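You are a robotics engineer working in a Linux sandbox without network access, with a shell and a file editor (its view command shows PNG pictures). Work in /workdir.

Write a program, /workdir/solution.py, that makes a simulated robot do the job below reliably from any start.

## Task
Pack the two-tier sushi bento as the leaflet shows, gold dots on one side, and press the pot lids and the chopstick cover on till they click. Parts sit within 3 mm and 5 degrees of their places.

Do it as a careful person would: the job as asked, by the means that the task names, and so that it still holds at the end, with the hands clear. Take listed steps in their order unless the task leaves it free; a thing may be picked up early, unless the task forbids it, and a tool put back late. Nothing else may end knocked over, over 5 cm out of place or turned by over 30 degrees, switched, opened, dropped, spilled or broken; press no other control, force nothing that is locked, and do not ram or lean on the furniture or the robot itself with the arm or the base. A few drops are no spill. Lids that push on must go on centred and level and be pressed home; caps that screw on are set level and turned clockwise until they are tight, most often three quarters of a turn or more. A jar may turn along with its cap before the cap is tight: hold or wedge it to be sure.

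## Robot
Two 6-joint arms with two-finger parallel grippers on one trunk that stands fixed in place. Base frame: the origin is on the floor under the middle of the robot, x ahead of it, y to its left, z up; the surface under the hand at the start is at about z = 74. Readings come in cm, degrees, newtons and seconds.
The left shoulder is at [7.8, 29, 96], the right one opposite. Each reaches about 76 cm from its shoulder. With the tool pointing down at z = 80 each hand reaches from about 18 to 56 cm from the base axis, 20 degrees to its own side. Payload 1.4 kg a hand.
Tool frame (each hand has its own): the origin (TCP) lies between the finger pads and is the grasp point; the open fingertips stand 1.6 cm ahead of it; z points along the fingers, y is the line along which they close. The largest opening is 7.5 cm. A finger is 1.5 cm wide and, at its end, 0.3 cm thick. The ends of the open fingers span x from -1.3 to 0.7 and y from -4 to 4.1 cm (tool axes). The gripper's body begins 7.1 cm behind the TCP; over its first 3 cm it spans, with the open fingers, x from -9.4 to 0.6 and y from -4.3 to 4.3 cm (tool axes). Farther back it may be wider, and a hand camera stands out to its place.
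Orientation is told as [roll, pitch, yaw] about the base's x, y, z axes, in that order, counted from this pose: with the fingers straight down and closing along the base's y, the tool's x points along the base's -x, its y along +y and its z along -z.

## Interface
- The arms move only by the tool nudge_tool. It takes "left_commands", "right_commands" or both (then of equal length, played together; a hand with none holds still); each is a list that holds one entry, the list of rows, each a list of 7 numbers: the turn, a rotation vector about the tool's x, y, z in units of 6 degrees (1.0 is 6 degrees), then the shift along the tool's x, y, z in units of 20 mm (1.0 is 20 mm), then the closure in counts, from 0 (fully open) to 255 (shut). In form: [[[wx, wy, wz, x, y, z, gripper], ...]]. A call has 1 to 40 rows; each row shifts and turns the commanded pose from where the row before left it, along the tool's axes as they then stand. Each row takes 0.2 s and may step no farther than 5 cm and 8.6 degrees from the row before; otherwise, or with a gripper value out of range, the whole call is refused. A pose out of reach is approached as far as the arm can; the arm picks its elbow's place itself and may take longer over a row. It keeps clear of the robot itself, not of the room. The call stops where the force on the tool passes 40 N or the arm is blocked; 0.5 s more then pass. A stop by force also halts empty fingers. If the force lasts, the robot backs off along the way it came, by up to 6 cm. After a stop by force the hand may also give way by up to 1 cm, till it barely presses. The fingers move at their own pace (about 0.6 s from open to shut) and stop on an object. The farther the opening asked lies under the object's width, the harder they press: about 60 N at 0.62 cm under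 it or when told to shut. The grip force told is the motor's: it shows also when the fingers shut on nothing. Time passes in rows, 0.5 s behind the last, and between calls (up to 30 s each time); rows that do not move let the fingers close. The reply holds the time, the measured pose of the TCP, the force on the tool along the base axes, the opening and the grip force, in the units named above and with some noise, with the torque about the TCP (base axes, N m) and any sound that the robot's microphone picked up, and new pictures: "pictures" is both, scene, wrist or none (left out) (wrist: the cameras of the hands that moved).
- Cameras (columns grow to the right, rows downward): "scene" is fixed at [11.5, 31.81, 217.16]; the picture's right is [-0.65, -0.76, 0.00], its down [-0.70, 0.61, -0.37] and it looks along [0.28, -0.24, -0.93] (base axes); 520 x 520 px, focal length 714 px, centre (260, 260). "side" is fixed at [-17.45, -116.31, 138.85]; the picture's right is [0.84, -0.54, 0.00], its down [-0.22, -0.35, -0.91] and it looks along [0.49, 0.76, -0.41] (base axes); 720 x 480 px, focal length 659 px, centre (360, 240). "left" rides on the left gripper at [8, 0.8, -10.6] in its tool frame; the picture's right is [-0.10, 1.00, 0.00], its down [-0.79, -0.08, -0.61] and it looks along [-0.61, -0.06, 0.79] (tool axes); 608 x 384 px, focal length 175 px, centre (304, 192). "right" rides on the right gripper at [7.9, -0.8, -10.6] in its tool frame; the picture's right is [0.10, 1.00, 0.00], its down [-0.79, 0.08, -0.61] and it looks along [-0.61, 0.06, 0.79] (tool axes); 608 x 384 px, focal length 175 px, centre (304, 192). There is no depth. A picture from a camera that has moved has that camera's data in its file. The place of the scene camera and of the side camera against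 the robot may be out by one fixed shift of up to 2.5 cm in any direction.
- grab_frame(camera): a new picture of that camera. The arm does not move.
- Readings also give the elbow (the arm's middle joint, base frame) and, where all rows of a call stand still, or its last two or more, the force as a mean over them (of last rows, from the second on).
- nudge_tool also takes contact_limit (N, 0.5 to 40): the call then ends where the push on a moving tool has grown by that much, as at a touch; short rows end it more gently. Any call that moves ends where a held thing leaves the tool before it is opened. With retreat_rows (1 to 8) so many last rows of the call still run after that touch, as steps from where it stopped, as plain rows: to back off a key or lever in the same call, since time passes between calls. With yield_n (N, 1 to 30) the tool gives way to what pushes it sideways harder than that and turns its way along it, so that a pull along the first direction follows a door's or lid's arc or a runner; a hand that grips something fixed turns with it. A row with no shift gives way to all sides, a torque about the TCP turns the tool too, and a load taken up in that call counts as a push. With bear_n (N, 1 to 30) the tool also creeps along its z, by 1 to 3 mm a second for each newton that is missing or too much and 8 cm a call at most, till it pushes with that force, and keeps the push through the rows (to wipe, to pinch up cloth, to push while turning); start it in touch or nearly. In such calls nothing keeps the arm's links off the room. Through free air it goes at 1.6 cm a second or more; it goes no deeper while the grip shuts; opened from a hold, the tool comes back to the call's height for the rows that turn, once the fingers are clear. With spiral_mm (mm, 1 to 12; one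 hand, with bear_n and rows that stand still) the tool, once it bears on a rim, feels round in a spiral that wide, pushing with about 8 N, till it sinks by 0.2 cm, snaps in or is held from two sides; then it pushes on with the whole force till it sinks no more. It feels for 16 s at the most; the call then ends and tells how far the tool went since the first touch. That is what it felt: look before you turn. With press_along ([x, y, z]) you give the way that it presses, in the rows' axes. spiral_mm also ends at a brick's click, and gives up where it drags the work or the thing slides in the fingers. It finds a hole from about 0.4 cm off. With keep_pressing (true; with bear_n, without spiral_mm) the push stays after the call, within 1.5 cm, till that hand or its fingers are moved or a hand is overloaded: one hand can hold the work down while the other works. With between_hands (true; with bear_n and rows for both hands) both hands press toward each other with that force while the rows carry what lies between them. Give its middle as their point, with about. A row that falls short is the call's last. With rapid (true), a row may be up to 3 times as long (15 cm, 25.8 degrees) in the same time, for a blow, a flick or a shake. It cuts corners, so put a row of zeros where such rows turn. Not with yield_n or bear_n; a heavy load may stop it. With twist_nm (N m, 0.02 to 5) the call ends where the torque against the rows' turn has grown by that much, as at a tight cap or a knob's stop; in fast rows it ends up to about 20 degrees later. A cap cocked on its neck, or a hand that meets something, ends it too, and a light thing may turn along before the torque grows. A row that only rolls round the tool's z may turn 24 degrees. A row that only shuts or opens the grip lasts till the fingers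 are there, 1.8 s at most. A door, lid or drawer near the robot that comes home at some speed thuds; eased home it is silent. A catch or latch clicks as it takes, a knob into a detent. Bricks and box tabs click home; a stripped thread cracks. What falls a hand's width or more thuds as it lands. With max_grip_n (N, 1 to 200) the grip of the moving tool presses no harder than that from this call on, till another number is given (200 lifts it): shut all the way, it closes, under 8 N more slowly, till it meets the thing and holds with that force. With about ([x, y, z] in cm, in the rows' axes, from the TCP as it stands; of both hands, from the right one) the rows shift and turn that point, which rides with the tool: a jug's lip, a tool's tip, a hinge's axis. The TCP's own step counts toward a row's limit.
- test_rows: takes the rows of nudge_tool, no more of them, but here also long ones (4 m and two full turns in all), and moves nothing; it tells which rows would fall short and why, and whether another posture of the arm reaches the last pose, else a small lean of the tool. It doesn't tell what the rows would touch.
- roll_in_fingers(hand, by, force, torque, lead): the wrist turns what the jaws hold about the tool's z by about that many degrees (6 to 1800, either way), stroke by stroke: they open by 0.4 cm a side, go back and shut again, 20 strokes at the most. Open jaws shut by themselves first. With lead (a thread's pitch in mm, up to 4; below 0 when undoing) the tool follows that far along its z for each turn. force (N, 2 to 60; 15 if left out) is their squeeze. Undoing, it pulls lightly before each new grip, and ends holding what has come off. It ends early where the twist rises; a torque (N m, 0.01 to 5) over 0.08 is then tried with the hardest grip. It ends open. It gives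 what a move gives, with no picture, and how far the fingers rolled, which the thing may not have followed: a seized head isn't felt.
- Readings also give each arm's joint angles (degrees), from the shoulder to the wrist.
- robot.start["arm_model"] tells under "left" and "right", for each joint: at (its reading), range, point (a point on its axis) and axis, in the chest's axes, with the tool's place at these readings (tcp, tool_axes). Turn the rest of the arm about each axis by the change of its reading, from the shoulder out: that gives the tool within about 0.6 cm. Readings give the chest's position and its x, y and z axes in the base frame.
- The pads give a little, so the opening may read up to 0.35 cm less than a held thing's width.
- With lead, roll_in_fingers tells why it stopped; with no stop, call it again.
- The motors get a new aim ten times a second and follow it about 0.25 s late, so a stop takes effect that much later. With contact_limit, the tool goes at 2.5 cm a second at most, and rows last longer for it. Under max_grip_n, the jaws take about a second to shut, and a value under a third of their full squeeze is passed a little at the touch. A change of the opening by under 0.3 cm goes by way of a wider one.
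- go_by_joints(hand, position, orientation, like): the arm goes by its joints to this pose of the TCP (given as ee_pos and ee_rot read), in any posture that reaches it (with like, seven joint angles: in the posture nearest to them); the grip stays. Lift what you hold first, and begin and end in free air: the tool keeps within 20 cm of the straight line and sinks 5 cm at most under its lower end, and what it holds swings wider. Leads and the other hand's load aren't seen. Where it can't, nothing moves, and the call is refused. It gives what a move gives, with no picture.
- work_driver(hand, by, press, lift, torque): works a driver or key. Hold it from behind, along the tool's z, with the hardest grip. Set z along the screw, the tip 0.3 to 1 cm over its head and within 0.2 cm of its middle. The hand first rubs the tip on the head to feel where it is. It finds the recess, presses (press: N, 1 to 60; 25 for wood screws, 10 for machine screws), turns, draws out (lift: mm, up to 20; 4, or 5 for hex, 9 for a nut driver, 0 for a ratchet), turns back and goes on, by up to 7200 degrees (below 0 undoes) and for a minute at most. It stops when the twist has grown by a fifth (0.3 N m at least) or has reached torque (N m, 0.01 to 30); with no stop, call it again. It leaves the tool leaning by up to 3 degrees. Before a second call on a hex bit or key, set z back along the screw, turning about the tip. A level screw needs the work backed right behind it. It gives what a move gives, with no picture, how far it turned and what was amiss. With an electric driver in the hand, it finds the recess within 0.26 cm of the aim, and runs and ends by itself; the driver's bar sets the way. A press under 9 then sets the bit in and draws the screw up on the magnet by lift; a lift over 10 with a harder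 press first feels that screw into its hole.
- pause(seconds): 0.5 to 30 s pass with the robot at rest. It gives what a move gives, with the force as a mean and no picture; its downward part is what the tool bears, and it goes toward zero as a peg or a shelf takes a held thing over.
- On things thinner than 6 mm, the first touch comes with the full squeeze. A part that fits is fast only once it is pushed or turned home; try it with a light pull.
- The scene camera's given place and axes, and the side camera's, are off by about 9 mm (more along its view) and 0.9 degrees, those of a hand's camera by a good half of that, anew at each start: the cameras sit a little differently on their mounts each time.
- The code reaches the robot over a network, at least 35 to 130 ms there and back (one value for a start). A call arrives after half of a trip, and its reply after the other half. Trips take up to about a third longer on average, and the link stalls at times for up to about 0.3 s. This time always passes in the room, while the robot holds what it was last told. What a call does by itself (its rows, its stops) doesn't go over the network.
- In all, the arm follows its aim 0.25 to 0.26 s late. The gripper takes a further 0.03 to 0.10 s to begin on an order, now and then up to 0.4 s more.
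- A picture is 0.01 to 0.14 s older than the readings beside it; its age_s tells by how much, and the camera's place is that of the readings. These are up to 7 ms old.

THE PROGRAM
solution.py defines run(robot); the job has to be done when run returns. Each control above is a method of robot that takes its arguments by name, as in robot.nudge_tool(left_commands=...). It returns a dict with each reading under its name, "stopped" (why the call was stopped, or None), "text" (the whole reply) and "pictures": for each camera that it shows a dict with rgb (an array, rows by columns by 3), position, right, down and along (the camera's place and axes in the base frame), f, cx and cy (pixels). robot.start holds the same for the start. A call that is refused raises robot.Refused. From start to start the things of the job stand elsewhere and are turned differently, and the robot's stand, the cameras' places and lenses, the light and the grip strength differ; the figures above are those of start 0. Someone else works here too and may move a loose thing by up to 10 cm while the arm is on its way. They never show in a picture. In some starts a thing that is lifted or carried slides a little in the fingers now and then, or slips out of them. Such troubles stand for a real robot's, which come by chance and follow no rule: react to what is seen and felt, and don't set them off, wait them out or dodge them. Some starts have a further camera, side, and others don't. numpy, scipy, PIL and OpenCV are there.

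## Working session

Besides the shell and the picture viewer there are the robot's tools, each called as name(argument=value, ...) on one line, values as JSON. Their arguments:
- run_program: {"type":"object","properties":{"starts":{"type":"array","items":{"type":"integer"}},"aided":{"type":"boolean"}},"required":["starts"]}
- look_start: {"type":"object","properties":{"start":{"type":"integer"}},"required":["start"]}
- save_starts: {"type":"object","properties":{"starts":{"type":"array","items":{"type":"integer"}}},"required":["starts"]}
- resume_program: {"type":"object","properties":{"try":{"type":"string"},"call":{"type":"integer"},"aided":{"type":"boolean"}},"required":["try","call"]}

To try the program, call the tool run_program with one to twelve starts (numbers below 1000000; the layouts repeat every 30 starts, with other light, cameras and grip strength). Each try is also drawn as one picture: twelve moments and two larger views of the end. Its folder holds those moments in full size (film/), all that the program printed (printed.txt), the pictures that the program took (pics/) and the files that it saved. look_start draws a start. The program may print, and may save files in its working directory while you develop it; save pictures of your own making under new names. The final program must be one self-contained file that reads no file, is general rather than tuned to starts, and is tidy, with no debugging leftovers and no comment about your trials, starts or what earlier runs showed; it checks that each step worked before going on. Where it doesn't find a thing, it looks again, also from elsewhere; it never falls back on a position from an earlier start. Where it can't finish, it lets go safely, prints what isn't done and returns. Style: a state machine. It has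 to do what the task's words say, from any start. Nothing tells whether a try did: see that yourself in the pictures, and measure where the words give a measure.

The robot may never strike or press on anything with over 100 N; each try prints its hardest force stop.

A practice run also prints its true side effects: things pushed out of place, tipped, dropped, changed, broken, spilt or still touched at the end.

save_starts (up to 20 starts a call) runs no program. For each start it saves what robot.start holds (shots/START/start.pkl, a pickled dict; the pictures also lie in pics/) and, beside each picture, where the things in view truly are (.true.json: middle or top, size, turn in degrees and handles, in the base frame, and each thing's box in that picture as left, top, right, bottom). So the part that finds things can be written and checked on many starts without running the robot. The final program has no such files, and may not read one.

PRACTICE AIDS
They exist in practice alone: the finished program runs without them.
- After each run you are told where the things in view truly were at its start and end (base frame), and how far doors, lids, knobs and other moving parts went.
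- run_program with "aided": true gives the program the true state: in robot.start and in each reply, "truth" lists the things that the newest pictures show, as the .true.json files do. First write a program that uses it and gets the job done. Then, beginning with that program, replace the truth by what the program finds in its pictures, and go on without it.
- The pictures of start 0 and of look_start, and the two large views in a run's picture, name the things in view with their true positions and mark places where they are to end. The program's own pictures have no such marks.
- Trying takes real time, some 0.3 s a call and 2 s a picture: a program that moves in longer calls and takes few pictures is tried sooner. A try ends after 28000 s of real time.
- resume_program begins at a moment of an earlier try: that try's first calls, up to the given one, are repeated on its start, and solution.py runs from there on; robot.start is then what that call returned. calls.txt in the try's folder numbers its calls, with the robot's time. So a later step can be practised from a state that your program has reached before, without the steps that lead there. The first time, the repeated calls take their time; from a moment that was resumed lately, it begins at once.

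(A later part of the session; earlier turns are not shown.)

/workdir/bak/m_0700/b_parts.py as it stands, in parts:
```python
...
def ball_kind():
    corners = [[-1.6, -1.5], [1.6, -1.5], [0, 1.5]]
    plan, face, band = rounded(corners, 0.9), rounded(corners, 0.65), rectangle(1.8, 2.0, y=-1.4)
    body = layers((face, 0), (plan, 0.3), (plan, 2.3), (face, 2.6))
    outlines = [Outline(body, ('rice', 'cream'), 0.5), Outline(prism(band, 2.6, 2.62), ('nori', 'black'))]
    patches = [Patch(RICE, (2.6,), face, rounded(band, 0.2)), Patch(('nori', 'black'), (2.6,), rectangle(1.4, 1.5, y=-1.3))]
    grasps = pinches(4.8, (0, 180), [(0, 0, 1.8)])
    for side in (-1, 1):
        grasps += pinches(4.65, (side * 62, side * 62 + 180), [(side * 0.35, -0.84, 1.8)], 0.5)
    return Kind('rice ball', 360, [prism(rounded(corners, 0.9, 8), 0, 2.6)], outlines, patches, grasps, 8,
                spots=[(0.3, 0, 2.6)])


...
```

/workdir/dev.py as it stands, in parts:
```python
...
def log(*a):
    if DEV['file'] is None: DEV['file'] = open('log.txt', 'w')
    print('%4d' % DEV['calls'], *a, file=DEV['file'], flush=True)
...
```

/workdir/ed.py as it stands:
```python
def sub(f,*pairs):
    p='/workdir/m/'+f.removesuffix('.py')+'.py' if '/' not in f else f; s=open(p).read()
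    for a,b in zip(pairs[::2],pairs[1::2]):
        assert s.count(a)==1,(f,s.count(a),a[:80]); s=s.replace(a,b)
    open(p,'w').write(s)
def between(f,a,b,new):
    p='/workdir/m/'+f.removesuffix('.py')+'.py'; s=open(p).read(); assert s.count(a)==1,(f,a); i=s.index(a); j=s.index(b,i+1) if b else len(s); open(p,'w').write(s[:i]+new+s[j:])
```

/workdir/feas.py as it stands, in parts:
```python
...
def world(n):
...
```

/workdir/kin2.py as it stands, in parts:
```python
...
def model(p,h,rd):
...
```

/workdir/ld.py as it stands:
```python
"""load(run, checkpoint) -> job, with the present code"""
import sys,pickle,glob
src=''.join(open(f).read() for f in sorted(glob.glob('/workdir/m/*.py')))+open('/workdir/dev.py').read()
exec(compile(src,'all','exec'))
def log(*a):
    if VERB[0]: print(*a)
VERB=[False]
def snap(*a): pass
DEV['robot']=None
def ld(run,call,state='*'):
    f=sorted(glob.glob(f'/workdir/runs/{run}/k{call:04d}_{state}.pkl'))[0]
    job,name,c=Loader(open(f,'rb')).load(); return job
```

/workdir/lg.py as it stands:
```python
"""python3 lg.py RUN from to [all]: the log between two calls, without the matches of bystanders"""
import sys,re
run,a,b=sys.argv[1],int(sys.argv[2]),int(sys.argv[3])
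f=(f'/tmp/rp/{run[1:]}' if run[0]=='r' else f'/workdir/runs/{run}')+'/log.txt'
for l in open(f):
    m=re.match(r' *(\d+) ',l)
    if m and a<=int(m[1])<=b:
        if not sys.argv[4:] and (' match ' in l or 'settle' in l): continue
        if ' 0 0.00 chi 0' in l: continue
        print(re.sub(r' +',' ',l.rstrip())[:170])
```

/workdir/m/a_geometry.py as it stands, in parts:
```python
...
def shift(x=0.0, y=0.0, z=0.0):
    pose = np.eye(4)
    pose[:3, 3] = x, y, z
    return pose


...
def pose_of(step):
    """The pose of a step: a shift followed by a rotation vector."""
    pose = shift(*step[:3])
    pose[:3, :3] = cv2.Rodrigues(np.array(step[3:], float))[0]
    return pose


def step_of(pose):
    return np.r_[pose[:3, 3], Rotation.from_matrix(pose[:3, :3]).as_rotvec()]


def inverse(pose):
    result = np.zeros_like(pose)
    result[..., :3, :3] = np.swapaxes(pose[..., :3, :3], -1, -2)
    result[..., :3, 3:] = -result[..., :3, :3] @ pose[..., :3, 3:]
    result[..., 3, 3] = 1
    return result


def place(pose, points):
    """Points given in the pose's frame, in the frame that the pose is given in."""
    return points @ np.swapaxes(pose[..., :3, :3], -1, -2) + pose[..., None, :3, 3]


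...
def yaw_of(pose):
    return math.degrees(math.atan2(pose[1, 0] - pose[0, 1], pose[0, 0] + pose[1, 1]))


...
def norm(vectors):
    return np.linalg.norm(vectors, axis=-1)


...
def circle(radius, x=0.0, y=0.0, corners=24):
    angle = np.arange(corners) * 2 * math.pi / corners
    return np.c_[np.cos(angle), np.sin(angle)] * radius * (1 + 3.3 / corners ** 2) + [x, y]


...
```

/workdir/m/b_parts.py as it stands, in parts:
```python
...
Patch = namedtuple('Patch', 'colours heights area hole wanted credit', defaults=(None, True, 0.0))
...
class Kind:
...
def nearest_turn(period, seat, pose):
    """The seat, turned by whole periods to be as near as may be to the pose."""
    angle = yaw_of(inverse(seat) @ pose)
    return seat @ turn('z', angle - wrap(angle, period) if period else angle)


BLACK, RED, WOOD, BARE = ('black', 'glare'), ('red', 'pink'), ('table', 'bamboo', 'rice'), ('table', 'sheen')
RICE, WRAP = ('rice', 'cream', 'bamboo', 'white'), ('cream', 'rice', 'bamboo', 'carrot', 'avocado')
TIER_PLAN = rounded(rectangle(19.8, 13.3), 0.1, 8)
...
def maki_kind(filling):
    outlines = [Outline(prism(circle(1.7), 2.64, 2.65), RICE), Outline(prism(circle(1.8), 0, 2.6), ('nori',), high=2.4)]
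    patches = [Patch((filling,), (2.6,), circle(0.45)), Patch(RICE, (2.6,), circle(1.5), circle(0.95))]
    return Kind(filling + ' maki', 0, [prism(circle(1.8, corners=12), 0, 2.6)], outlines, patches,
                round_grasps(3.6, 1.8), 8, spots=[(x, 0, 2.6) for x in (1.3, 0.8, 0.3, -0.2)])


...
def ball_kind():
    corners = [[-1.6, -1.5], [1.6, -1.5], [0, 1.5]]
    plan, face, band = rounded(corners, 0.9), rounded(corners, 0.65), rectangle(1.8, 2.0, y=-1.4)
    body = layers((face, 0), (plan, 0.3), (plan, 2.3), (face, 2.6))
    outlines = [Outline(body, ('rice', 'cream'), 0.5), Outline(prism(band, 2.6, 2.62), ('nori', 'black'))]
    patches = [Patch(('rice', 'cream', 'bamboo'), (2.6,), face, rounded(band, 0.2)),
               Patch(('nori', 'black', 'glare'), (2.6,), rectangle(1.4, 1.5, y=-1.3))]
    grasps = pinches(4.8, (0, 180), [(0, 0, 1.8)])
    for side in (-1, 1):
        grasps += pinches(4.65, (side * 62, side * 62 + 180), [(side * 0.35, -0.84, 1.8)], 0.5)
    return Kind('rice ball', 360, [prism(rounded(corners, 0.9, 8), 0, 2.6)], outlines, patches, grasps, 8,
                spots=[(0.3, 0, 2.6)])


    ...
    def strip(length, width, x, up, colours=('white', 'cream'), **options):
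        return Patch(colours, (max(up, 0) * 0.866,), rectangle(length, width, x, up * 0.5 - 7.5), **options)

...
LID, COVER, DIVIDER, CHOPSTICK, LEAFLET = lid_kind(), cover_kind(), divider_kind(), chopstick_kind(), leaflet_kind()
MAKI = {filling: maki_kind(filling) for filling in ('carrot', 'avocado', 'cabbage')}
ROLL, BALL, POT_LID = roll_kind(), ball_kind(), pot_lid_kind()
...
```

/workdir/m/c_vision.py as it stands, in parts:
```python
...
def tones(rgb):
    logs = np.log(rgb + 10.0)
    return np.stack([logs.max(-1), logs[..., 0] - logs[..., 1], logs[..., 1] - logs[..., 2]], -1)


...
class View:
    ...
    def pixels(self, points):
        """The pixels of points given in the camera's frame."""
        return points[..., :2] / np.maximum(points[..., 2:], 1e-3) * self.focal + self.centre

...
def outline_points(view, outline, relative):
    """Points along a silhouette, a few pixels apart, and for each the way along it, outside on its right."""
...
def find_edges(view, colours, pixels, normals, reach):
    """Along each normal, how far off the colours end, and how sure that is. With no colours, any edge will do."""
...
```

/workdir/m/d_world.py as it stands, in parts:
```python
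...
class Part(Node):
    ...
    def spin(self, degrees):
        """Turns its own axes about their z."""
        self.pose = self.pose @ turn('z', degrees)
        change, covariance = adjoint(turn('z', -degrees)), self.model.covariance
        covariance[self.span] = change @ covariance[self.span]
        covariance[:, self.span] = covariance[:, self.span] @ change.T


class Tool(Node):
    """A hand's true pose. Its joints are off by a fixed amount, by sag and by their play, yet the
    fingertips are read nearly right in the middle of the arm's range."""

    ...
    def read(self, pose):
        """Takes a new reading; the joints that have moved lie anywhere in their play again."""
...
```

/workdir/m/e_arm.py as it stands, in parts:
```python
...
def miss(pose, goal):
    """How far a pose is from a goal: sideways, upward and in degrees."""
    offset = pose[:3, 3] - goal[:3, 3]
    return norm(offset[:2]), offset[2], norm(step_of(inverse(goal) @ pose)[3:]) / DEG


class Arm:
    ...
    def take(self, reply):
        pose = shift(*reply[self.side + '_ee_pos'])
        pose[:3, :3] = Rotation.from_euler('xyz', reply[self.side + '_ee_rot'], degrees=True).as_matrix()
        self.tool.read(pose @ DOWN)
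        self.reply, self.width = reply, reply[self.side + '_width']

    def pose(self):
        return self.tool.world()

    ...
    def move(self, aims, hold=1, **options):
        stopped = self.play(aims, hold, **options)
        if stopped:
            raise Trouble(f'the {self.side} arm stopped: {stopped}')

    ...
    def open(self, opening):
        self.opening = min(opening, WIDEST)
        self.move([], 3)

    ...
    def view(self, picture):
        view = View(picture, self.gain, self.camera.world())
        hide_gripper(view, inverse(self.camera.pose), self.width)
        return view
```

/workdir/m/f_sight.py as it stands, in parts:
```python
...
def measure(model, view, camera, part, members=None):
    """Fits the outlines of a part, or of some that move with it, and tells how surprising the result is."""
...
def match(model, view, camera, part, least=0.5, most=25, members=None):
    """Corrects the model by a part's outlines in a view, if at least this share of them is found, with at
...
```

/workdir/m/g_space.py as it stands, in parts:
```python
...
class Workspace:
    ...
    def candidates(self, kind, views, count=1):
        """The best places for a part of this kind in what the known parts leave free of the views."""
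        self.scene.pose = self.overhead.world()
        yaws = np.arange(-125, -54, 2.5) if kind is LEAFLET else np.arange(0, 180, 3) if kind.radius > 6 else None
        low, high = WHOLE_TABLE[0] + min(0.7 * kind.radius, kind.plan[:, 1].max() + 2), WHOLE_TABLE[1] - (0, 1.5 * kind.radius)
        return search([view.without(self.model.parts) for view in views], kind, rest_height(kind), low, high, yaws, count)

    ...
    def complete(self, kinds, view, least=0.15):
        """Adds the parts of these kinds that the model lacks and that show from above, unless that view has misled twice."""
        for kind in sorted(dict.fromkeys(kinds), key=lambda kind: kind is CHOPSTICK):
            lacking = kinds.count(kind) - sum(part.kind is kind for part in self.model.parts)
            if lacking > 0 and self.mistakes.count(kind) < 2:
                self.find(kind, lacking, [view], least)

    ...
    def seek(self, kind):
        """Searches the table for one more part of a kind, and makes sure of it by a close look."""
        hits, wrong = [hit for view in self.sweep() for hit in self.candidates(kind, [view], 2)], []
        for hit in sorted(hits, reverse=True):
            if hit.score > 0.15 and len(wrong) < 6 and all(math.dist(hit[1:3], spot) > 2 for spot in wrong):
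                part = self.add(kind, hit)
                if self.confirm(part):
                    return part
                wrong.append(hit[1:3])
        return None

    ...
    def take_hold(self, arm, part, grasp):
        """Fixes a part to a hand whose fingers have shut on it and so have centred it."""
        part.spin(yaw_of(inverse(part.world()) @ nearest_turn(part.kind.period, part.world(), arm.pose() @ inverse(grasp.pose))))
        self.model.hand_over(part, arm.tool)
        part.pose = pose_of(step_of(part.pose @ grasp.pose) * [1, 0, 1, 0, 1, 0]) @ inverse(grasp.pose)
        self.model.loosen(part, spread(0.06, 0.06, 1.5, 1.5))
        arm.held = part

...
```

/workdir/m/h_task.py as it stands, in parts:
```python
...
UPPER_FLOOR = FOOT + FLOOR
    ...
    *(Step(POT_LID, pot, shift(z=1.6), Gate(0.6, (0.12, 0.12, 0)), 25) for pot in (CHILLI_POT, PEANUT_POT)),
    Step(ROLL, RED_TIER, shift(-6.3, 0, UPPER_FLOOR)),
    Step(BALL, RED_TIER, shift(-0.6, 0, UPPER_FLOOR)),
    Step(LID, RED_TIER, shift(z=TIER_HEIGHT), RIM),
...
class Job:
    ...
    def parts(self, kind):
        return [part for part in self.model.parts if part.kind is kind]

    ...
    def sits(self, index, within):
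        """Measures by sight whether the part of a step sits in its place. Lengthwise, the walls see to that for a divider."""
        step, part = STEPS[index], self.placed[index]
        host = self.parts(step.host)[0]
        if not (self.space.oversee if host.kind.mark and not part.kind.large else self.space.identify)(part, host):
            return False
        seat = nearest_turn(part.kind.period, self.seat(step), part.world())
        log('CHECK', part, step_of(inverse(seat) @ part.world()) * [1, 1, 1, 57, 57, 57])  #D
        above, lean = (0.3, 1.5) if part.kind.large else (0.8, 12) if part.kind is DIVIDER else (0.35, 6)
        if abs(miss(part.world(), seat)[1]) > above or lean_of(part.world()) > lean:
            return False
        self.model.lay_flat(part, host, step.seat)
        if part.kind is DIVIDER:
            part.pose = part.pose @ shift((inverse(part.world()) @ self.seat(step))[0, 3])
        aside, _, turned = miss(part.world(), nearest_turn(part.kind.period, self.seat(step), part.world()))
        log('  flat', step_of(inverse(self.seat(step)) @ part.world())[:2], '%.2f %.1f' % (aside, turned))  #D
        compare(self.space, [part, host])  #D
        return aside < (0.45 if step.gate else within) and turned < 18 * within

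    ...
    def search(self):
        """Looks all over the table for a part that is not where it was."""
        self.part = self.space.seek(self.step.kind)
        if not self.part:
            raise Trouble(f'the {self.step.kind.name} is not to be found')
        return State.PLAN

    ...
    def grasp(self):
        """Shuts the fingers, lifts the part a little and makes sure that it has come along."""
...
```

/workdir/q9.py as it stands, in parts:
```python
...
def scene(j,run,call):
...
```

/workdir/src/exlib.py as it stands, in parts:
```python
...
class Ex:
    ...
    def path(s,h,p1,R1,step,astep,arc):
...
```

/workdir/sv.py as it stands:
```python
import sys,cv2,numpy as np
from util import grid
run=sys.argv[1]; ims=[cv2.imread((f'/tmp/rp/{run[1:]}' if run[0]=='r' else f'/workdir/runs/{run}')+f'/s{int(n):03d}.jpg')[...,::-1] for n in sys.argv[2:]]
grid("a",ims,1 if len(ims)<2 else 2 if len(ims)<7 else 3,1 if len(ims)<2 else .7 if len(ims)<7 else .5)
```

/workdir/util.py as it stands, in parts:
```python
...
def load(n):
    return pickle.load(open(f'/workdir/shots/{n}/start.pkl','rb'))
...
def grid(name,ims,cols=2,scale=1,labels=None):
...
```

View /workdir/v/leafavg.png

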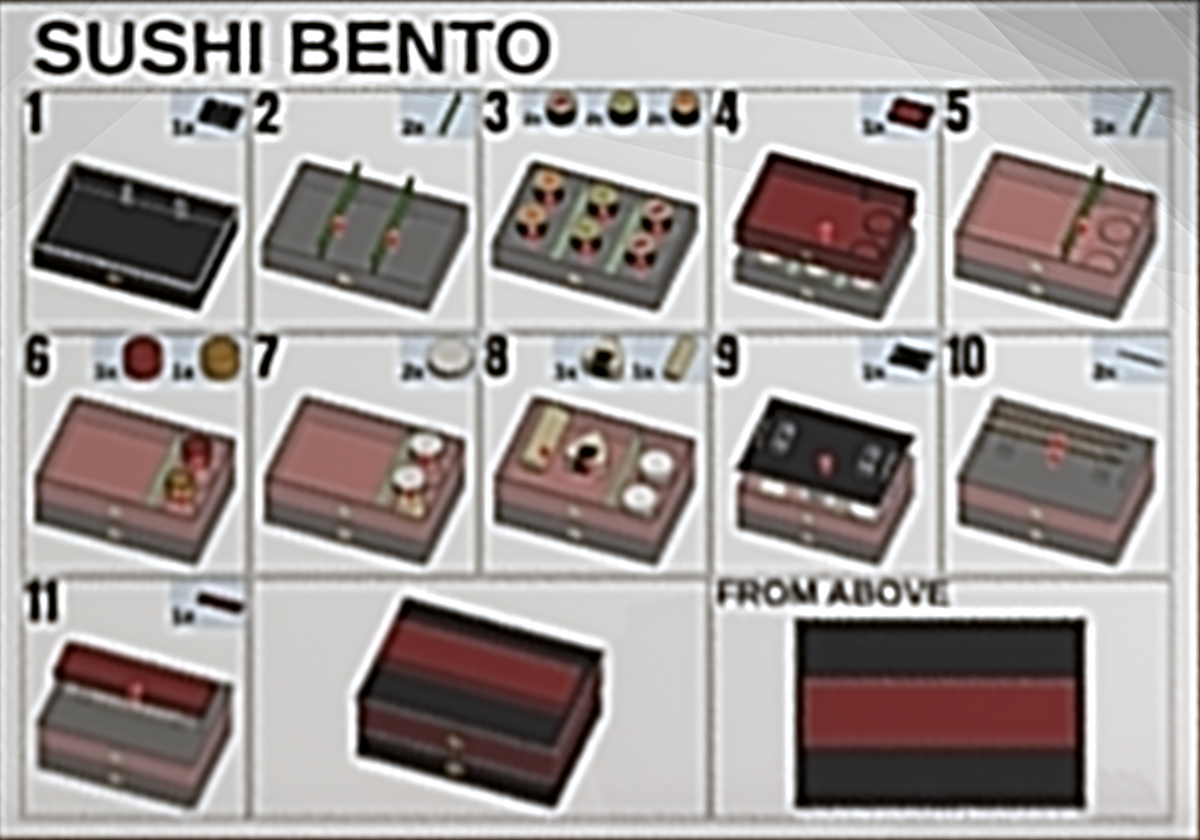

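```bash
cd /workdir && ls v | tail -n +30; python -c "
from PIL import Image
import glob
for f in glob.glob('v/lea*'): 
    try: print(f,Image.open(f).size)
    except: pass"
```

```text
leafavg.png
leafs.pkl
leafstep3.png
leafw.pkl
scenes0.png
scenes12.png
scenes16.png
scenes4.png
scenes8.png
w.png
v/leaf1.png (1150, 1000)
v/leafavg.png (1200, 840)
v/leafstep3.png (1440, 1320)
```

```bash
cd /workdir && export OMP_NUM_THREADS=1 && cat > b9.py <<'EOF'
from q9 import *
res={}
for d in sorted(glob.glob('/workdir/runs/03[12]*')+glob.glob('/workdir/runs/029*')):
    run=d.split('/')[-1]; f=sorted(glob.glob(d+'/k*_CHOOSE.pkl'))[0]; call=int(os.path.basename(f)[1:5])
    try: j=ld(run,call,'CHOOSE')
    except Exception as e: print(run,e); continue
    scene(j,run,call); sp=j.space
    R=pickle.load(open(d+'/replies.pkl','rb')); T=[o['truth'] for n,a,o in R if 'scene' in o['pictures'] and o['call']<=call and o.get('truth')]
    if not T: continue
    T=T[-1]; T=T['things'] if isinstance(T,dict) else T
    sp.model.parts[:]=[p for p in sp.model.parts if p.kind.large or p.kind in (LEAFLET,DIVIDER)]
    for fill,k in MAKI.items():
        orig=k.patches
        for name,P in (('now',orig),('table',[orig[0],orig[1]._replace(colours=RICE+('table','sheen'))])):
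            k.patches=P
            for h in sp.candidates(k,[sp.scene],3):
                ok=any(t['name']==k.name and math.dist(t['centre'][:2],h[1:3])<2.5 for t in T)
                res.setdefault((name,fill,ok),[]).append((round(h.score,2),run[-7:],round(h.x),round(h.y)))
        k.patches=orig
for k,v in sorted(res.items()): v=sorted(v,reverse=not k[2]); print(k,len(v),v[:4])
EOF
python b9.py
```

```text
('now', 'avocado', False) 30 [(0.48, '_start6', 54, 1), (0.36, 'start16', 59, 4), (0.36, 'start16', 59, 4), (0.27, 'start18', 75, 15)]
('now', 'avocado', True) 60 [(0.05, 'start27', 40, 32), (0.05, 'start27', 41, 32), (0.06, 'start22', 42, 38), (0.06, 'start25', 58, 40)]
('now', 'cabbage', False) 30 [(0.0, 'start29', 46, -68), (0.0, 'start27', 42, 5), (0.0, 'start27', 19, 47), (0.0, 'start26', 38, -9)]
('now', 'cabbage', True) 60 [(0.0, 'start27', 21, -3), (0.0, 'start27', 22, -2), (0.07, '_start5', 48, 22), (0.07, '_start5', 63, 5)]
('now', 'carrot', False) 30 [(0.07, 'start11', 61, 21), (0.06, 'start14', 28, -77), (0.05, 'start20', 41, 21), (0.04, 'start25', 49, 7)]
('now', 'carrot', True) 60 [(0.09, 'start22', 65, 33), (0.1, 'start27', 53, 5), (0.1, 'start27', 54, 5), (0.1, 'start27', 61, 16)]
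('table', 'avocado', False) 30 [(0.54, '_start6', 54, 2), (0.51, 'start18', 75, 15), (0.51, '_start0', 41, 19), (0.5, 'start18', 75, 15)]
('table', 'avocado', True) 60 [(0.23, 'start27', 40, 32), (0.23, 'start27', 41, 32), (0.26, 'start27', 49, 17), (0.27, 'start22', 42, 38)]
('table', 'cabbage', False) 30 [(0.0, 'start29', 46, -68), (0.0, 'start27', 26, -69), (0.0, 'start27', 26, -69), (0.0, 'start26', 49, -52)]
('table', 'cabbage', True) 60 [(0.19, 'start27', 21, -2), (0.2, 'start27', 21, -3), (0.52, 'start22', 56, 18), (0.54, '_start5', 63, 5)]
('table', 'carrot', False) 30 [(0.12, 'start11', 61, 21), (0.11, 'start14', 28, -77), (0.08, '_start8', 27, -55), (0.08, '_start0', 33, -35)]
('table', 'carrot', True) 60 [(0.78, '_start7', 37, -1), (0.79, 'start22', 65, 33), (0.79, 'start26', 38, -9), (0.8, 'start24', 67, -3)]
```

```bash
cd /workdir && export OMP_NUM_THREADS=1 && sed -i 's/(LEAFLET,DIVIDER)/(LEAFLET,DIVIDER,ROLL)/; s/(.now.,orig),//' b9.py && python b9.py; python lg.py 032_start22 440 490 | grep -v 'descend\|route\|rise' | cut -c1-150 | head -60
```

```text
 440 snap 96 ['black tier', 'carrot maki'] [True, True]
 440 TRUTH black tier [ 0.48 -0.17 0.03] yaw -0.2 lean 0.1/0 rel [-0.02 -0.04 -0.02]
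 440 TRUTH carrot maki [ 0.5 -0.13 0.05] yaw 0.0 lean 1.2/0
 440 CHECK carrot maki [-0.12 0.15 0.03 0.38 1.04 0. ]
 440 flat [-0.1 0.14] 0.18 0.2
 440 TRUTH carrot maki [ 0.5 -0.13 0.03] yaw 0.0 lean 0.3/0 rel [ 0.02 0.04 -0. ]
 440 TRUTH black tier [ 0.48 -0.17 0.03] yaw -0.2 lean 0.1/0
 440 STATE CHOOSE 20 carrot maki real 523
 440 STATE SEARCH 20 carrot maki real 523
 441 swing right 35 [-85.18 -19.69 104.5 85.39 -0.09 0.08] lead [ 0.08 0.05 -0.13]
 442 swing left 23 [-84.8 -20.48 104.93 84.85 0.12 0.09] lead [-0.1 0.06 -0.16]
 444 swing left 23 [ 1.12 -25.22 65.62 79.91 -1.13 -0.72] lead [ 0.05 -0.23 0.25]
 445 swing right 18 [-62.89 41.02 54.05 80.2 -0.87 1.58] lead [ 0.3 0.05 -0.34]
 446 snap 97 [] []
 447 swing right 13 [-45.16 51.9 34.89 76.99 -0.55 1.21] lead [ 0.28 0.04 -0.22]
 448 snap 98 [] []
 449 swing right 15 [-25.82 48.32 45.28 58.29 -0.26 0.46] lead [ 0.13 0.14 -0.01]
 450 snap 99 [] []
 451 swing right 19 [-13.91 1.74 110.03 64.53 -0.39 0.11] lead [ 0.14 0.26 -0.06]
 452 snap 100 [] []
 453 swing right 16 [ 7.16 44.92 48.77 81.9 0.1 -1.26] lead [-0.04 0.07 -0.12]
 454 snap 101 [] []
 455 swing right 19 [50.89 25.63 79.33 70.88 0.98 -3.08] lead [ 0.04 0.11 -0.03]
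 456 ends 0 -0.1 1.13 2.16 1.43/1.90
 456 snap 102 [] []
 457 swing right 13 [38.46 44.83 47.1 71.63 0.53 -2.26] lead [ 0.14 -0.01 -0.37]
 458 snap 103 [] []
 459 swing right 38 [-84.91 -19.87 104.27 85.7 -0.1 0.01] lead [ 0. -0.01 -0.28]
 460 swing left 26 [-22.87 44.16 60.11 40.54 -1.16 -2.64] lead [ 0.17 -0.34 -0.27]
 461 snap 104 [] []
 462 swing left 19 [-23.99 10. 101.71 68.96 -1.37 -3.11] lead [-0.09 -0.05 -0.02]
 463 snap 105 [] []
 464 swing left 16 [-10.58 53.33 35.19 92.05 -1.17 -3.32] lead [-0.05 -0. -0.01]
 465 snap 106 [] []
 465 found avocado maki [ 0.73 39.29 18.93 0. ]
 466 swing left 11 [-17.86 42.63 70.19 68.35 -1.23 -3.34] lead [-0.04 -0.29 0.25]
 467 snap 107 ['avocado maki'] [True]
 467 TRUTH avocado maki [0.29 0.01 0.02] yaw 0.0 lean 1.4/0
 467 STATE PLAN 20 avocado maki real 563
 467 move avocado maki left 1.7 black tier [ -0.25 0. 2.34 0. -24.87 0. ]
 467 STATE APPROACH 20 avocado maki real 563
 468 swing left 11 [-18.29 19.32 116.58 18.21 -0.8 -0.82] lead [-0.13 -0.14 -0.1 ]
 469 snap 108 ['avocado maki'] [False]
 469 TRUTH avocado maki [0.29 0.01 0.02] yaw 0.0 lean 1.4/0
 469 TROUBLE the avocado maki is not where it was
 469 STATE RECOVER 20 avocado maki real 565
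 471 swing left 23 [-84.92 -20.5 105.61 85.09 0. 0.02] lead [ 0. -0.3 0.13]
 472 STATE CHOOSE 20 avocado maki real 569
 472 STATE LOCATE 20 avocado maki real 569
 473 swing left 24 [-18.65 41.85 70.54 68.45 -0.85 -3.15] lead [ 0.07 -0.28 -0.14]
 474 snap 109 ['avocado maki'] [True]
 474 TRUTH avocado maki [0.33 0.06 0.04] yaw -0.0 lean 1.4/0
 474 STATE PLAN 20 avocado maki real 572
 474 move avocado maki left 1.7 black tier [ -0.25 0. 2.34 0. -24.87 0. ]
 474 STATE APPROACH 20 avocado maki real 572
 475 swing left 13 [-20.14 19.86 114.88 21.19 8.08 18.33] lead [-0.25 -0.15 -0.23]
 476 snap 110 ['avocado maki'] [False]
 476 TRUTH avocado maki [0.33 0.06 0.05] yaw -0.0 lean 1.5/0
 476 TROUBLE the avocado maki is not where it was
 476 STATE RECOVER 20 avocado maki real 574Traceback (most recent call last):
  File "/workdir/b9.py", line 14, in <module>
    for name,P in (('table',[orig[0],orig[1]._replace(colours=RICE+('table','sheen'))])):
        ^^^^^^
ValueError: too many values to unpack (expected 2)
```

```bash
cd /workdir && export OMP_NUM_THREADS=1 && sed -i "s/'sheen'))\])):/'sheen'))]),):/" b9.py && python b9.py; python lg.py 032_start22 467 488 all | grep 'match avoc'; python sv.py 032_start22 107 108 110 114
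```

```text
('table', 'avocado', False) 30 [(0.51, '_start0', 41, 19), (0.49, '_start7', 70, 21), (0.45, 'start26', 40, 7), (0.42, 'start20', 32, 7)]
('table', 'avocado', True) 60 [(0.23, 'start27', 40, 32), (0.23, 'start27', 41, 32), (0.26, 'start27', 49, 17), (0.27, 'start22', 42, 38)]
('table', 'cabbage', False) 30 [(0.0, 'start29', 46, -68), (0.0, 'start27', 26, -69), (0.0, 'start27', 26, -69), (0.0, 'start26', 49, -52)]
('table', 'cabbage', True) 60 [(0.19, 'start27', 21, -2), (0.2, 'start27', 21, -3), (0.52, 'start22', 56, 18), (0.54, '_start5', 63, 5)]
('table', 'carrot', False) 30 [(0.11, 'start14', 28, -77), (0.08, 'start11', 40, -57), (0.08, '_start8', 27, -55), (0.08, '_start0', 33, -35)]
('table', 'carrot', True) 60 [(0.78, '_start7', 37, -1), (0.79, 'start22', 65, 33), (0.79, 'start26', 38, -9), (0.8, 'start24', 67, -3)]
 467 match avocado maki 66 0.70 chi 1 blur 7.4 [ 0.02 -0.26 -0.32 -0.83 -1.14 -1.35]
 469 match avocado maki 79 0.44 chi 2 blur 3.5 [ 0.18 0.04 -0.09 1.73 -0.47 0.61]
 469 match avocado maki 77 0.44 chi 3 blur 6.0 [ 0.24 0.02 -0.4 3.18 3.15 0.17]
 469 match avocado maki 76 0.42 chi 2 blur 16.6 [ 0.15 0.07 -0.44 4.31 4.75 7.81]
 469 match avocado maki 76 0.43 chi 2 blur 43.0 [ 0.14 0.08 -0.42 4.32 4.68 5.71]
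 474 match avocado maki 65 0.68 chi 1 blur 5.6 [ 0.15 0.21 -0.3 -0.41 -1.35 2.69]
 476 match avocado maki 79 0.46 chi 2 blur 3.4 [ 0.14 -0.07 -0.13 1.44 -0.05 -0.77]
 476 match avocado maki 76 0.44 chi 3 blur 5.9 [ 0.15 -0.08 -0.46 1.66 4.73 -1.24]
 476 match avocado maki 74 0.48 chi 4 blur 16.6 [ 0.35 -0.16 -0.66 1.25 5.06 9.48]
 476 match avocado maki 75 0.47 chi 3 blur 43.1 [ 0.35 -0.15 -0.6 0.76 4.29 -4.61]
 480 match avocado maki 66 0.70 chi 1 blur 5.6 [ 0.09 0.15 -0.3 -0.45 -1.15 5.34]
 482 match avocado maki 77 0.46 chi 1 blur 3.3 [ 0.15 0.04 -0.07 0.95 -0.22 -0.41]
 482 match avocado maki 77 0.49 chi 2 blur 5.8 [ 0.32 -0.22 -0.3 0.45 -0.39 -1.57]
 482 match avocado maki 75 0.48 chi 1 blur 16.3 [ 0.39 -0.36 -0.4 -0.57 -0.01 -1.34]
 482 match avocado maki 75 0.49 chi 1 blur 42.4 [ 0.36 -0.29 -0.35 -0.21 -0.24 0.89]
 486 match avocado maki 65 0.69 chi 1 blur 5.6 [ 0.07 0.09 -0.32 -0.73 -1.22 2.11]
 488 match avocado maki 78 0.61 chi 4 blur 3.3 [ 0.29 0.04 -0.2 1.71 -0.1 -1.17]
```

View /workdir/v/a.png

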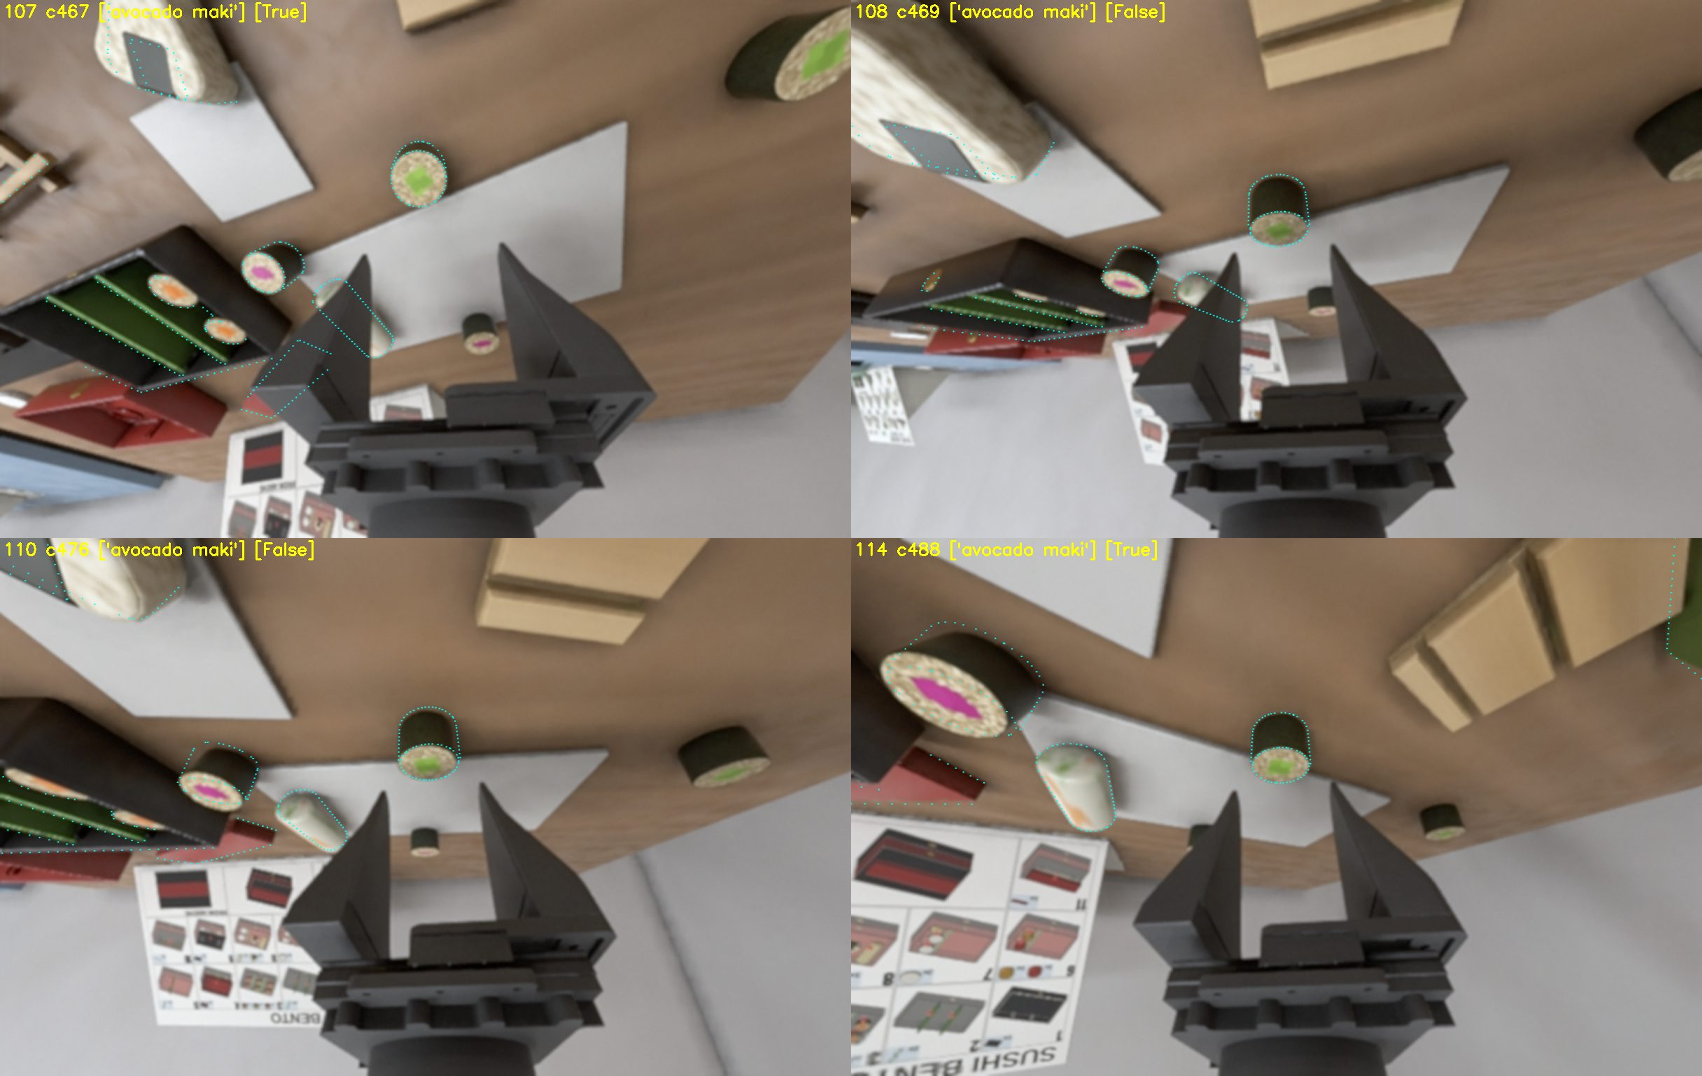

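```bash
cd /workdir && cat > sh.py <<'EOF'
"""first match of each wanted part in a snap: share against whether the truth has it there"""
import sys,glob,re,numpy as np
D={}
for d in sorted(sum([glob.glob('/workdir/runs/%s*'%p) for p in sys.argv[1:]],[])):
    L=open(d+'/log.txt').read().split('\n'); first={}
    for i,l in enumerate(L):
        m=re.match(r' *(\d+) +match (\D+) (\d+) (\S+) chi (\d+)',l)
        if m: first.setdefault(m[2],(int(m[3]),float(m[4]),int(m[5])))
        m=re.match(r" *(\d+) +snap (\d+) (\[.*?\]) (\[.*\])",l)
        if m:
            for name,res in zip(eval(m[3]),re.findall('True|False|None',m[4])):
                t=[re.search(r'\[(.*?)\].*/(\d+)',x) for x in L[i+1:i+4] if 'TRUTH '+name in x]
                err=np.linalg.norm(np.array(t[0][1].split()[:2],float)) if t else -1
                if name in first and first[name][0]>=15: D.setdefault(name.split()[-1] if name!='pot lid' else name,[]).append((first[name][1],first[name][2],res,round(err,1),d[-11:].strip('/').replace('start',''),m[2]))
            first={}
for k,v in D.items():
    s=np.array([x[0] for x in v]); print(k,len(v),np.percentile(s,[1,5,25,50]).round(2))
    print('   ',' '.join('%.2f/%d%s:%s(%s#%s)'%(x[0],x[1],x[2][0],x[3],x[4],x[5]) for x in sorted(v) if x[0]<0.5)[:1500])
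EOF
python sh.py 032
```

```text
tier 1354 [0.75 0.85 0.92 0.96]
    
divider 470 [0.53 0.67 0.91 0.97]
    0.39/1T:0.7(032_20#34) 0.48/1T:0.3(032_5#33)
maki 1150 [0.54 0.64 0.76 0.84]
    0.00/0T:0.5(032_19#49) 0.16/0T:0.4(032_20#143) 0.17/1T:1.0(032_23#87) 0.20/0F:8.1(032_19#66) 0.25/0F:8.1(032_19#67) 0.39/0T:0.2(032_8#70) 0.42/1F:0.2(032_7#99) 0.44/2F:0.3(032_22#108) 0.46/1F:0.3(032_22#112) 0.46/2F:0.3(032_22#110)
pot 246 [0.52 0.78 0.9  0.94]
    0.18/1F:7.5(032_10#187) 0.40/17T:0.6(032_3#193)
pot lid 215 [0.25 0.84 0.94 0.97]
    0.08/0F:-1(032_20#220) 0.19/0F:-1(032_20#222) 0.23/0F:-1(032_20#219) 0.37/1F:-1(032_20#221) 0.49/10F:-1(032_3#226)
roll 184 [0.56 0.75 0.85 0.92]
    
ball 164 [0.67 0.73 0.87 0.93]
    
lid 245 [0.74 0.81 0.9  0.96]
    
chopstick 202 [0.26 0.51 0.76 0.86]
    0.00/0F:-1(032_10#291) 0.22/0T:-1(032_22#344) 0.26/1F:-1(032_10#274) 0.30/0F:-1(032_10#290) 0.35/3F:-1(032_10#294) 0.36/2F:-1(032_10#277) 0.42/4F:-1(032_10#296) 0.47/1T:-1(032_10#292) 0.48/1F:-1(032_10#275)
cover 175 [0.48 0.61 0.9  0.93]
    0.24/10T:-1(032_23#280) 0.43/11T:-1(032_3#323)
```

```bash
cd /workdir && export OMP_NUM_THREADS=1 && cat q8.py | head -30; cat > /tmp/t4.py <<'EOF'
from ld import *
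from PIL import Image
import util
def pic(run,call,side):
    L=pickle.load(open(f'/workdir/runs/{run}/replies.pkl','rb')); F=sorted(glob.glob(f'/workdir/runs/{run}/pics/*_{side}.png'),key=lambda f:int(os.path.basename(f).split('_')[0])); k=0
    for n,a,o in L:
        if side in o['pictures']:
            if o['call']==call: return dict(o['pictures'][side],rgb=np.array(Image.open(F[k]))[...,:3]),o
            k+=1
if __name__=='__main__':
  ims=[]
  for run,ck,call in (('032_start22',467,469),('032_start22',474,476)):
    j=ld(run,ck,'APPROACH'); a=j.move.arm; p,o=pic(run,call,a.side); a.take(o); v=a.view(p); part=j.part
    fit,_=measure(j.model,v,a.camera,part); rel=inverse(a.camera.world())@part.world()@pose_of(fit.step)
    u=v.pixels(rel[:3,3]).astype(int); S=8; x0,y0=u[0]-35,u[1]-20
    im=cv2.resize(np.clip(v.rgb[y0:y0+70,x0:x0+70]*1.3,0,255).astype(np.uint8),None,fx=S,fy=S,interpolation=cv2.INTER_NEAREST)
    for ol in part.kind.outlines:
        P,A=outline_points(v,ol,rel); px=v.pixels(place(rel,P)); n=np.cross(place(rel,P),A@rel[:3,:3].T)[:,:2]; n/=norm(n)[:,None]
        off,sure=find_edges(v,ol.colours,px,n,2)
        for q,s,f in zip(px+n*off[:,None],sure,off): cv2.circle(im,tuple(((q-(x0,y0)+.5)*S).astype(int).tolist()),4,(int(255*(1-s)),int(255*s),255*int(abs(f)>1.2)),-1)
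    ims.append(im); print(tones(v.rgb[u[1]+2,u[0]]),tones(v.rgb[u[1]+18,u[0]+10]))
  util.grid('a',ims,2,1)
EOF
python /tmp/t4.py
```

```text
import sys,pickle,re,numpy as np
np.set_printoptions(suppress=True,precision=2,linewidth=200)
run=sys.argv[1]; name=sys.argv[2]; side=sys.argv[3]; a,b=int(sys.argv[4]),int(sys.argv[5])
L=pickle.load(open(f'runs/{run}/replies.pkl','rb'))
for n,args,o in L:
    if a<=o['call']<=b:
        t=o.get('truth'); t=(t['things'] if isinstance(t,dict) else t) or []
        p=np.array(o.get(side+'_ee_pos',[0,0,0])); c=[x for x in t if x['name']==name]
        c=min(c,key=lambda x:np.linalg.norm(np.array(x['centre'])-p)) if c else None
        print(o['call'],p,o.get(side+'_ee_rot'),o.get(side+'_force'),c and (c['centre'],c['yaw'],c['tilt']))
[3.57 0.08 0.39] [4.93 0.1  0.21]
[3.66 0.07 0.46] [5.17 0.1  0.24]
```

View /workdir/v/a.png

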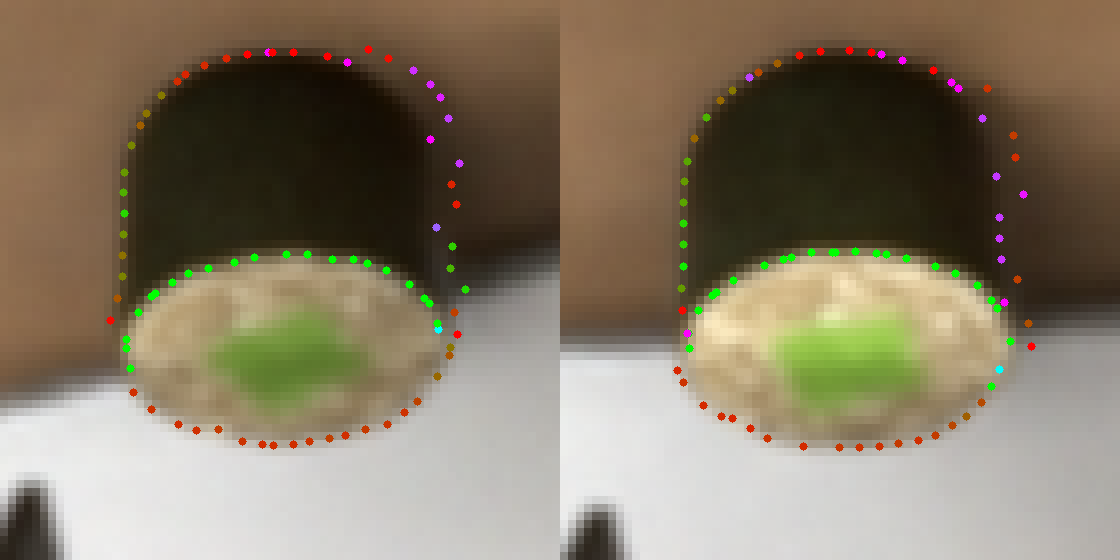

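```bash
cd /workdir && export OMP_NUM_THREADS=1 && cat rp.py | head -50; cat > /tmp/e2.py <<'EOF'
from ed import *
sub('b_parts', """RICE, WRAP = ('rice', 'cream', 'bamboo', 'white'),""", """RICE, WRAP = ('rice', 'cream', 'bamboo'),""",
"""Patch(RICE, (2.6,), circle(1.5), circle(0.95))]""", """Patch(RICE + BARE + ('white',), (2.6,), circle(1.5), circle(0.95))]""",
"""Patch(('rice', 'cream', 'bamboo'), (2.6,), face,""", """Patch(RICE, (2.6,), face,""")
sub('g_space', "key=lambda kind: kind is CHOPSTICK):", "key=lambda kind: (kind is CHOPSTICK) - (kind is ROLL)):",
"if hit.score > 0.15 and len(wrong) < 6", "if hit.score > 0.05 and len(wrong) < 6")
sub('h_task', """        seat = nearest_turn(part.kind.period, self.seat(step), part.world())
        log('CHECK', part, step_of(inverse(seat) @ part.world()) * [1, 1, 1, 57, 57, 57])  #D
""", """        part.align(self.seat(step))
        seat = self.seat(step)
        log('CHECK', part, step_of(inverse(seat) @ part.world()) * [1, 1, 1, 57, 57, 57])  #D
""", "miss(part.world(), nearest_turn(part.kind.period, self.seat(step), part.world()))", "miss(part.world(), self.seat(step))",
"""        part.align(self.seat(step))
        seat = self.seat(step)
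""", """        seat = self.seat(step)
        part.align(seat)
""", "shift(-6.3, 0, UPPER_FLOOR)", "shift(-6.3, 0.05, UPPER_FLOOR)", "shift(-0.6, 0, UPPER_FLOOR)", "shift(-0.55, 0.07, UPPER_FLOOR)")
sub('g_space', """        part.spin(yaw_of(inverse(part.world()) @ nearest_turn(part.kind.period, part.world(), arm.pose() @ inverse(grasp.pose))))
""", """        part.align(arm.pose() @ inverse(grasp.pose))
""")
sub('d_world', '''        covariance[:, self.span] = covariance[:, self.span] @ change.T
''', '''        covariance[:, self.span] = covariance[:, self.span] @ change.T

    def align(self, pose):
        """Turns its own axes by whole periods, to be as near as may be to those of a pose."""
        self.spin(yaw_of(inverse(self.world()) @ nearest_turn(self.kind.period, self.world(), pose)))
''')
EOF
python /tmp/e2.py && python /tmp/t4.py && python - <<'EOF'
import re
s=open('/workdir/b9.py').read()
s=s.replace("(LEAFLET,DIVIDER,ROLL)","(LEAFLET,DIVIDER,ROLL)").replace("orig[1]._replace(colours=RICE+('table','sheen'))","orig[1]").replace("v[:4]","v[:9]")
open('/workdir/b9.py','w').write(s)
EOF
python b9.py | grep avoc
```

```text
"""replay: python3 rp.py RUN [upto]"""
import glob,sys,os,pickle,numpy as np
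from PIL import Image
src=''.join(open(f).read() for f in sorted(glob.glob('/workdir/m/*.py')))+'\n'+open('/workdir/dev.py').read()
exec(compile(src,'all','exec'))
def recording(run):
    d='/workdir/runs/'+run; L=pickle.load(open(d+'/replies.pkl','rb')); E=pickle.load(open(d+'/events.pkl','rb'))
    R={}; files={c:sorted(glob.glob(f'{d}/pics/*_{c}.png'),key=lambda f:int(os.path.basename(f).split('_')[0])) for c in('scene','left','right','side')}
    for n,a,o in L:
        R[o['call']]=o
        for c,p in o['pictures'].items(): p['file']=files[c].pop(0)
    return R,E
def loaded(p):
    return dict(p,rgb=np.array(Image.open(p['file']))[...,:3])
def replay(run,upto=99999,snaps=False,each=None):
    R,E=recording(run); out='/tmp/rp/'+run; os.makedirs(out,exist_ok=True); os.chdir(out)
    for f in glob.glob('s*.jpg'): os.remove(f)
    DEV.update(n=0,calls=0,file=open('log.txt','w'),snap=snaps,truth={})
    class Rb: start=dict(R[0],pictures={c:loaded(p) for c,p in R[0]['pictures'].items()})
    Arm.open=Arm.rise=Arm.ease=Workspace.lift=lambda *a:None
    sp=Workspace(Rb); now=0; arms={a.side:a for a in sp.arms}
    def dec(t):
        k,v=t
        if k=='P': return [n for n in sp.model.nodes if isinstance(n,Part)][v]
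        if k=='A': return arms[v]
        if k=='K': return ALL_KINDS[v]
        if k=='L': return [dec(x) for x in v]
        if k=='pic': return loaded(next(iter(R[v]['pictures'].values())))
        if k=='reply': return R[v]
        if k=='V': return v
        return globals()[k](*v)
    A={o['call']:a for n,a,o in pickle.load(open(f'/workdir/runs/{run}/replies.pkl','rb'))}
    for call,name,args in E:
        if call>upto: break
        while now<call:
            now+=1; o=R[now]
            for s in arms:
                if s+'_commands' in A[now]: arms[s].take(o)
            if o.get('truth'): DEV['truth']=o['truth']['things'] if isinstance(o['truth'],dict) else o['truth']
            if 'scene' in o['pictures']: sp.scene=View(loaded(o['pictures']['scene']),sp.overhead_gain,sp.overhead.world())
        DEV['calls']=call; a=[dec(x) for x in args]
        if each: each(sp,call,name,a,'before')
        try: r=getattr(sp,name)(*a)
        except Trouble as t: log('TROUBLE',t); r=None
        if each: each(sp,call,name,a,r)
    os.chdir('/workdir'); return sp
if __name__=='__main__': replay(sys.argv[1],int(sys.argv[2]) if sys.argv[2:] else 99999,1)
[3.57 0.08 0.39] [4.93 0.1  0.21]
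[3.66 0.07 0.46] [5.17 0.1  0.24]
('table', 'avocado', False) 30 [(0.51, '_start0', 41, 19), (0.49, '_start7', 70, 21), (0.45, 'start26', 40, 7), (0.42, 'start20', 32, 7), (0.38, 'start11', 30, 33), (0.36, 'start21', 32, 8), (0.36, 'start17', 40, 1), (0.35, 'start21', 35, 13), (0.35, 'start10', 27, 10)]
('table', 'avocado', True) 60 [(0.23, 'start27', 40, 32), (0.23, 'start27', 41, 32), (0.26, 'start27', 49, 17), (0.27, 'start22', 42, 38), (0.27, 'start27', 48, 17), (0.28, 'start25', 59, 40), (0.31, 'start25', 58, 40), (0.32, 'start12', 63, 14), (0.34, '_start5', 54, 7)]
```

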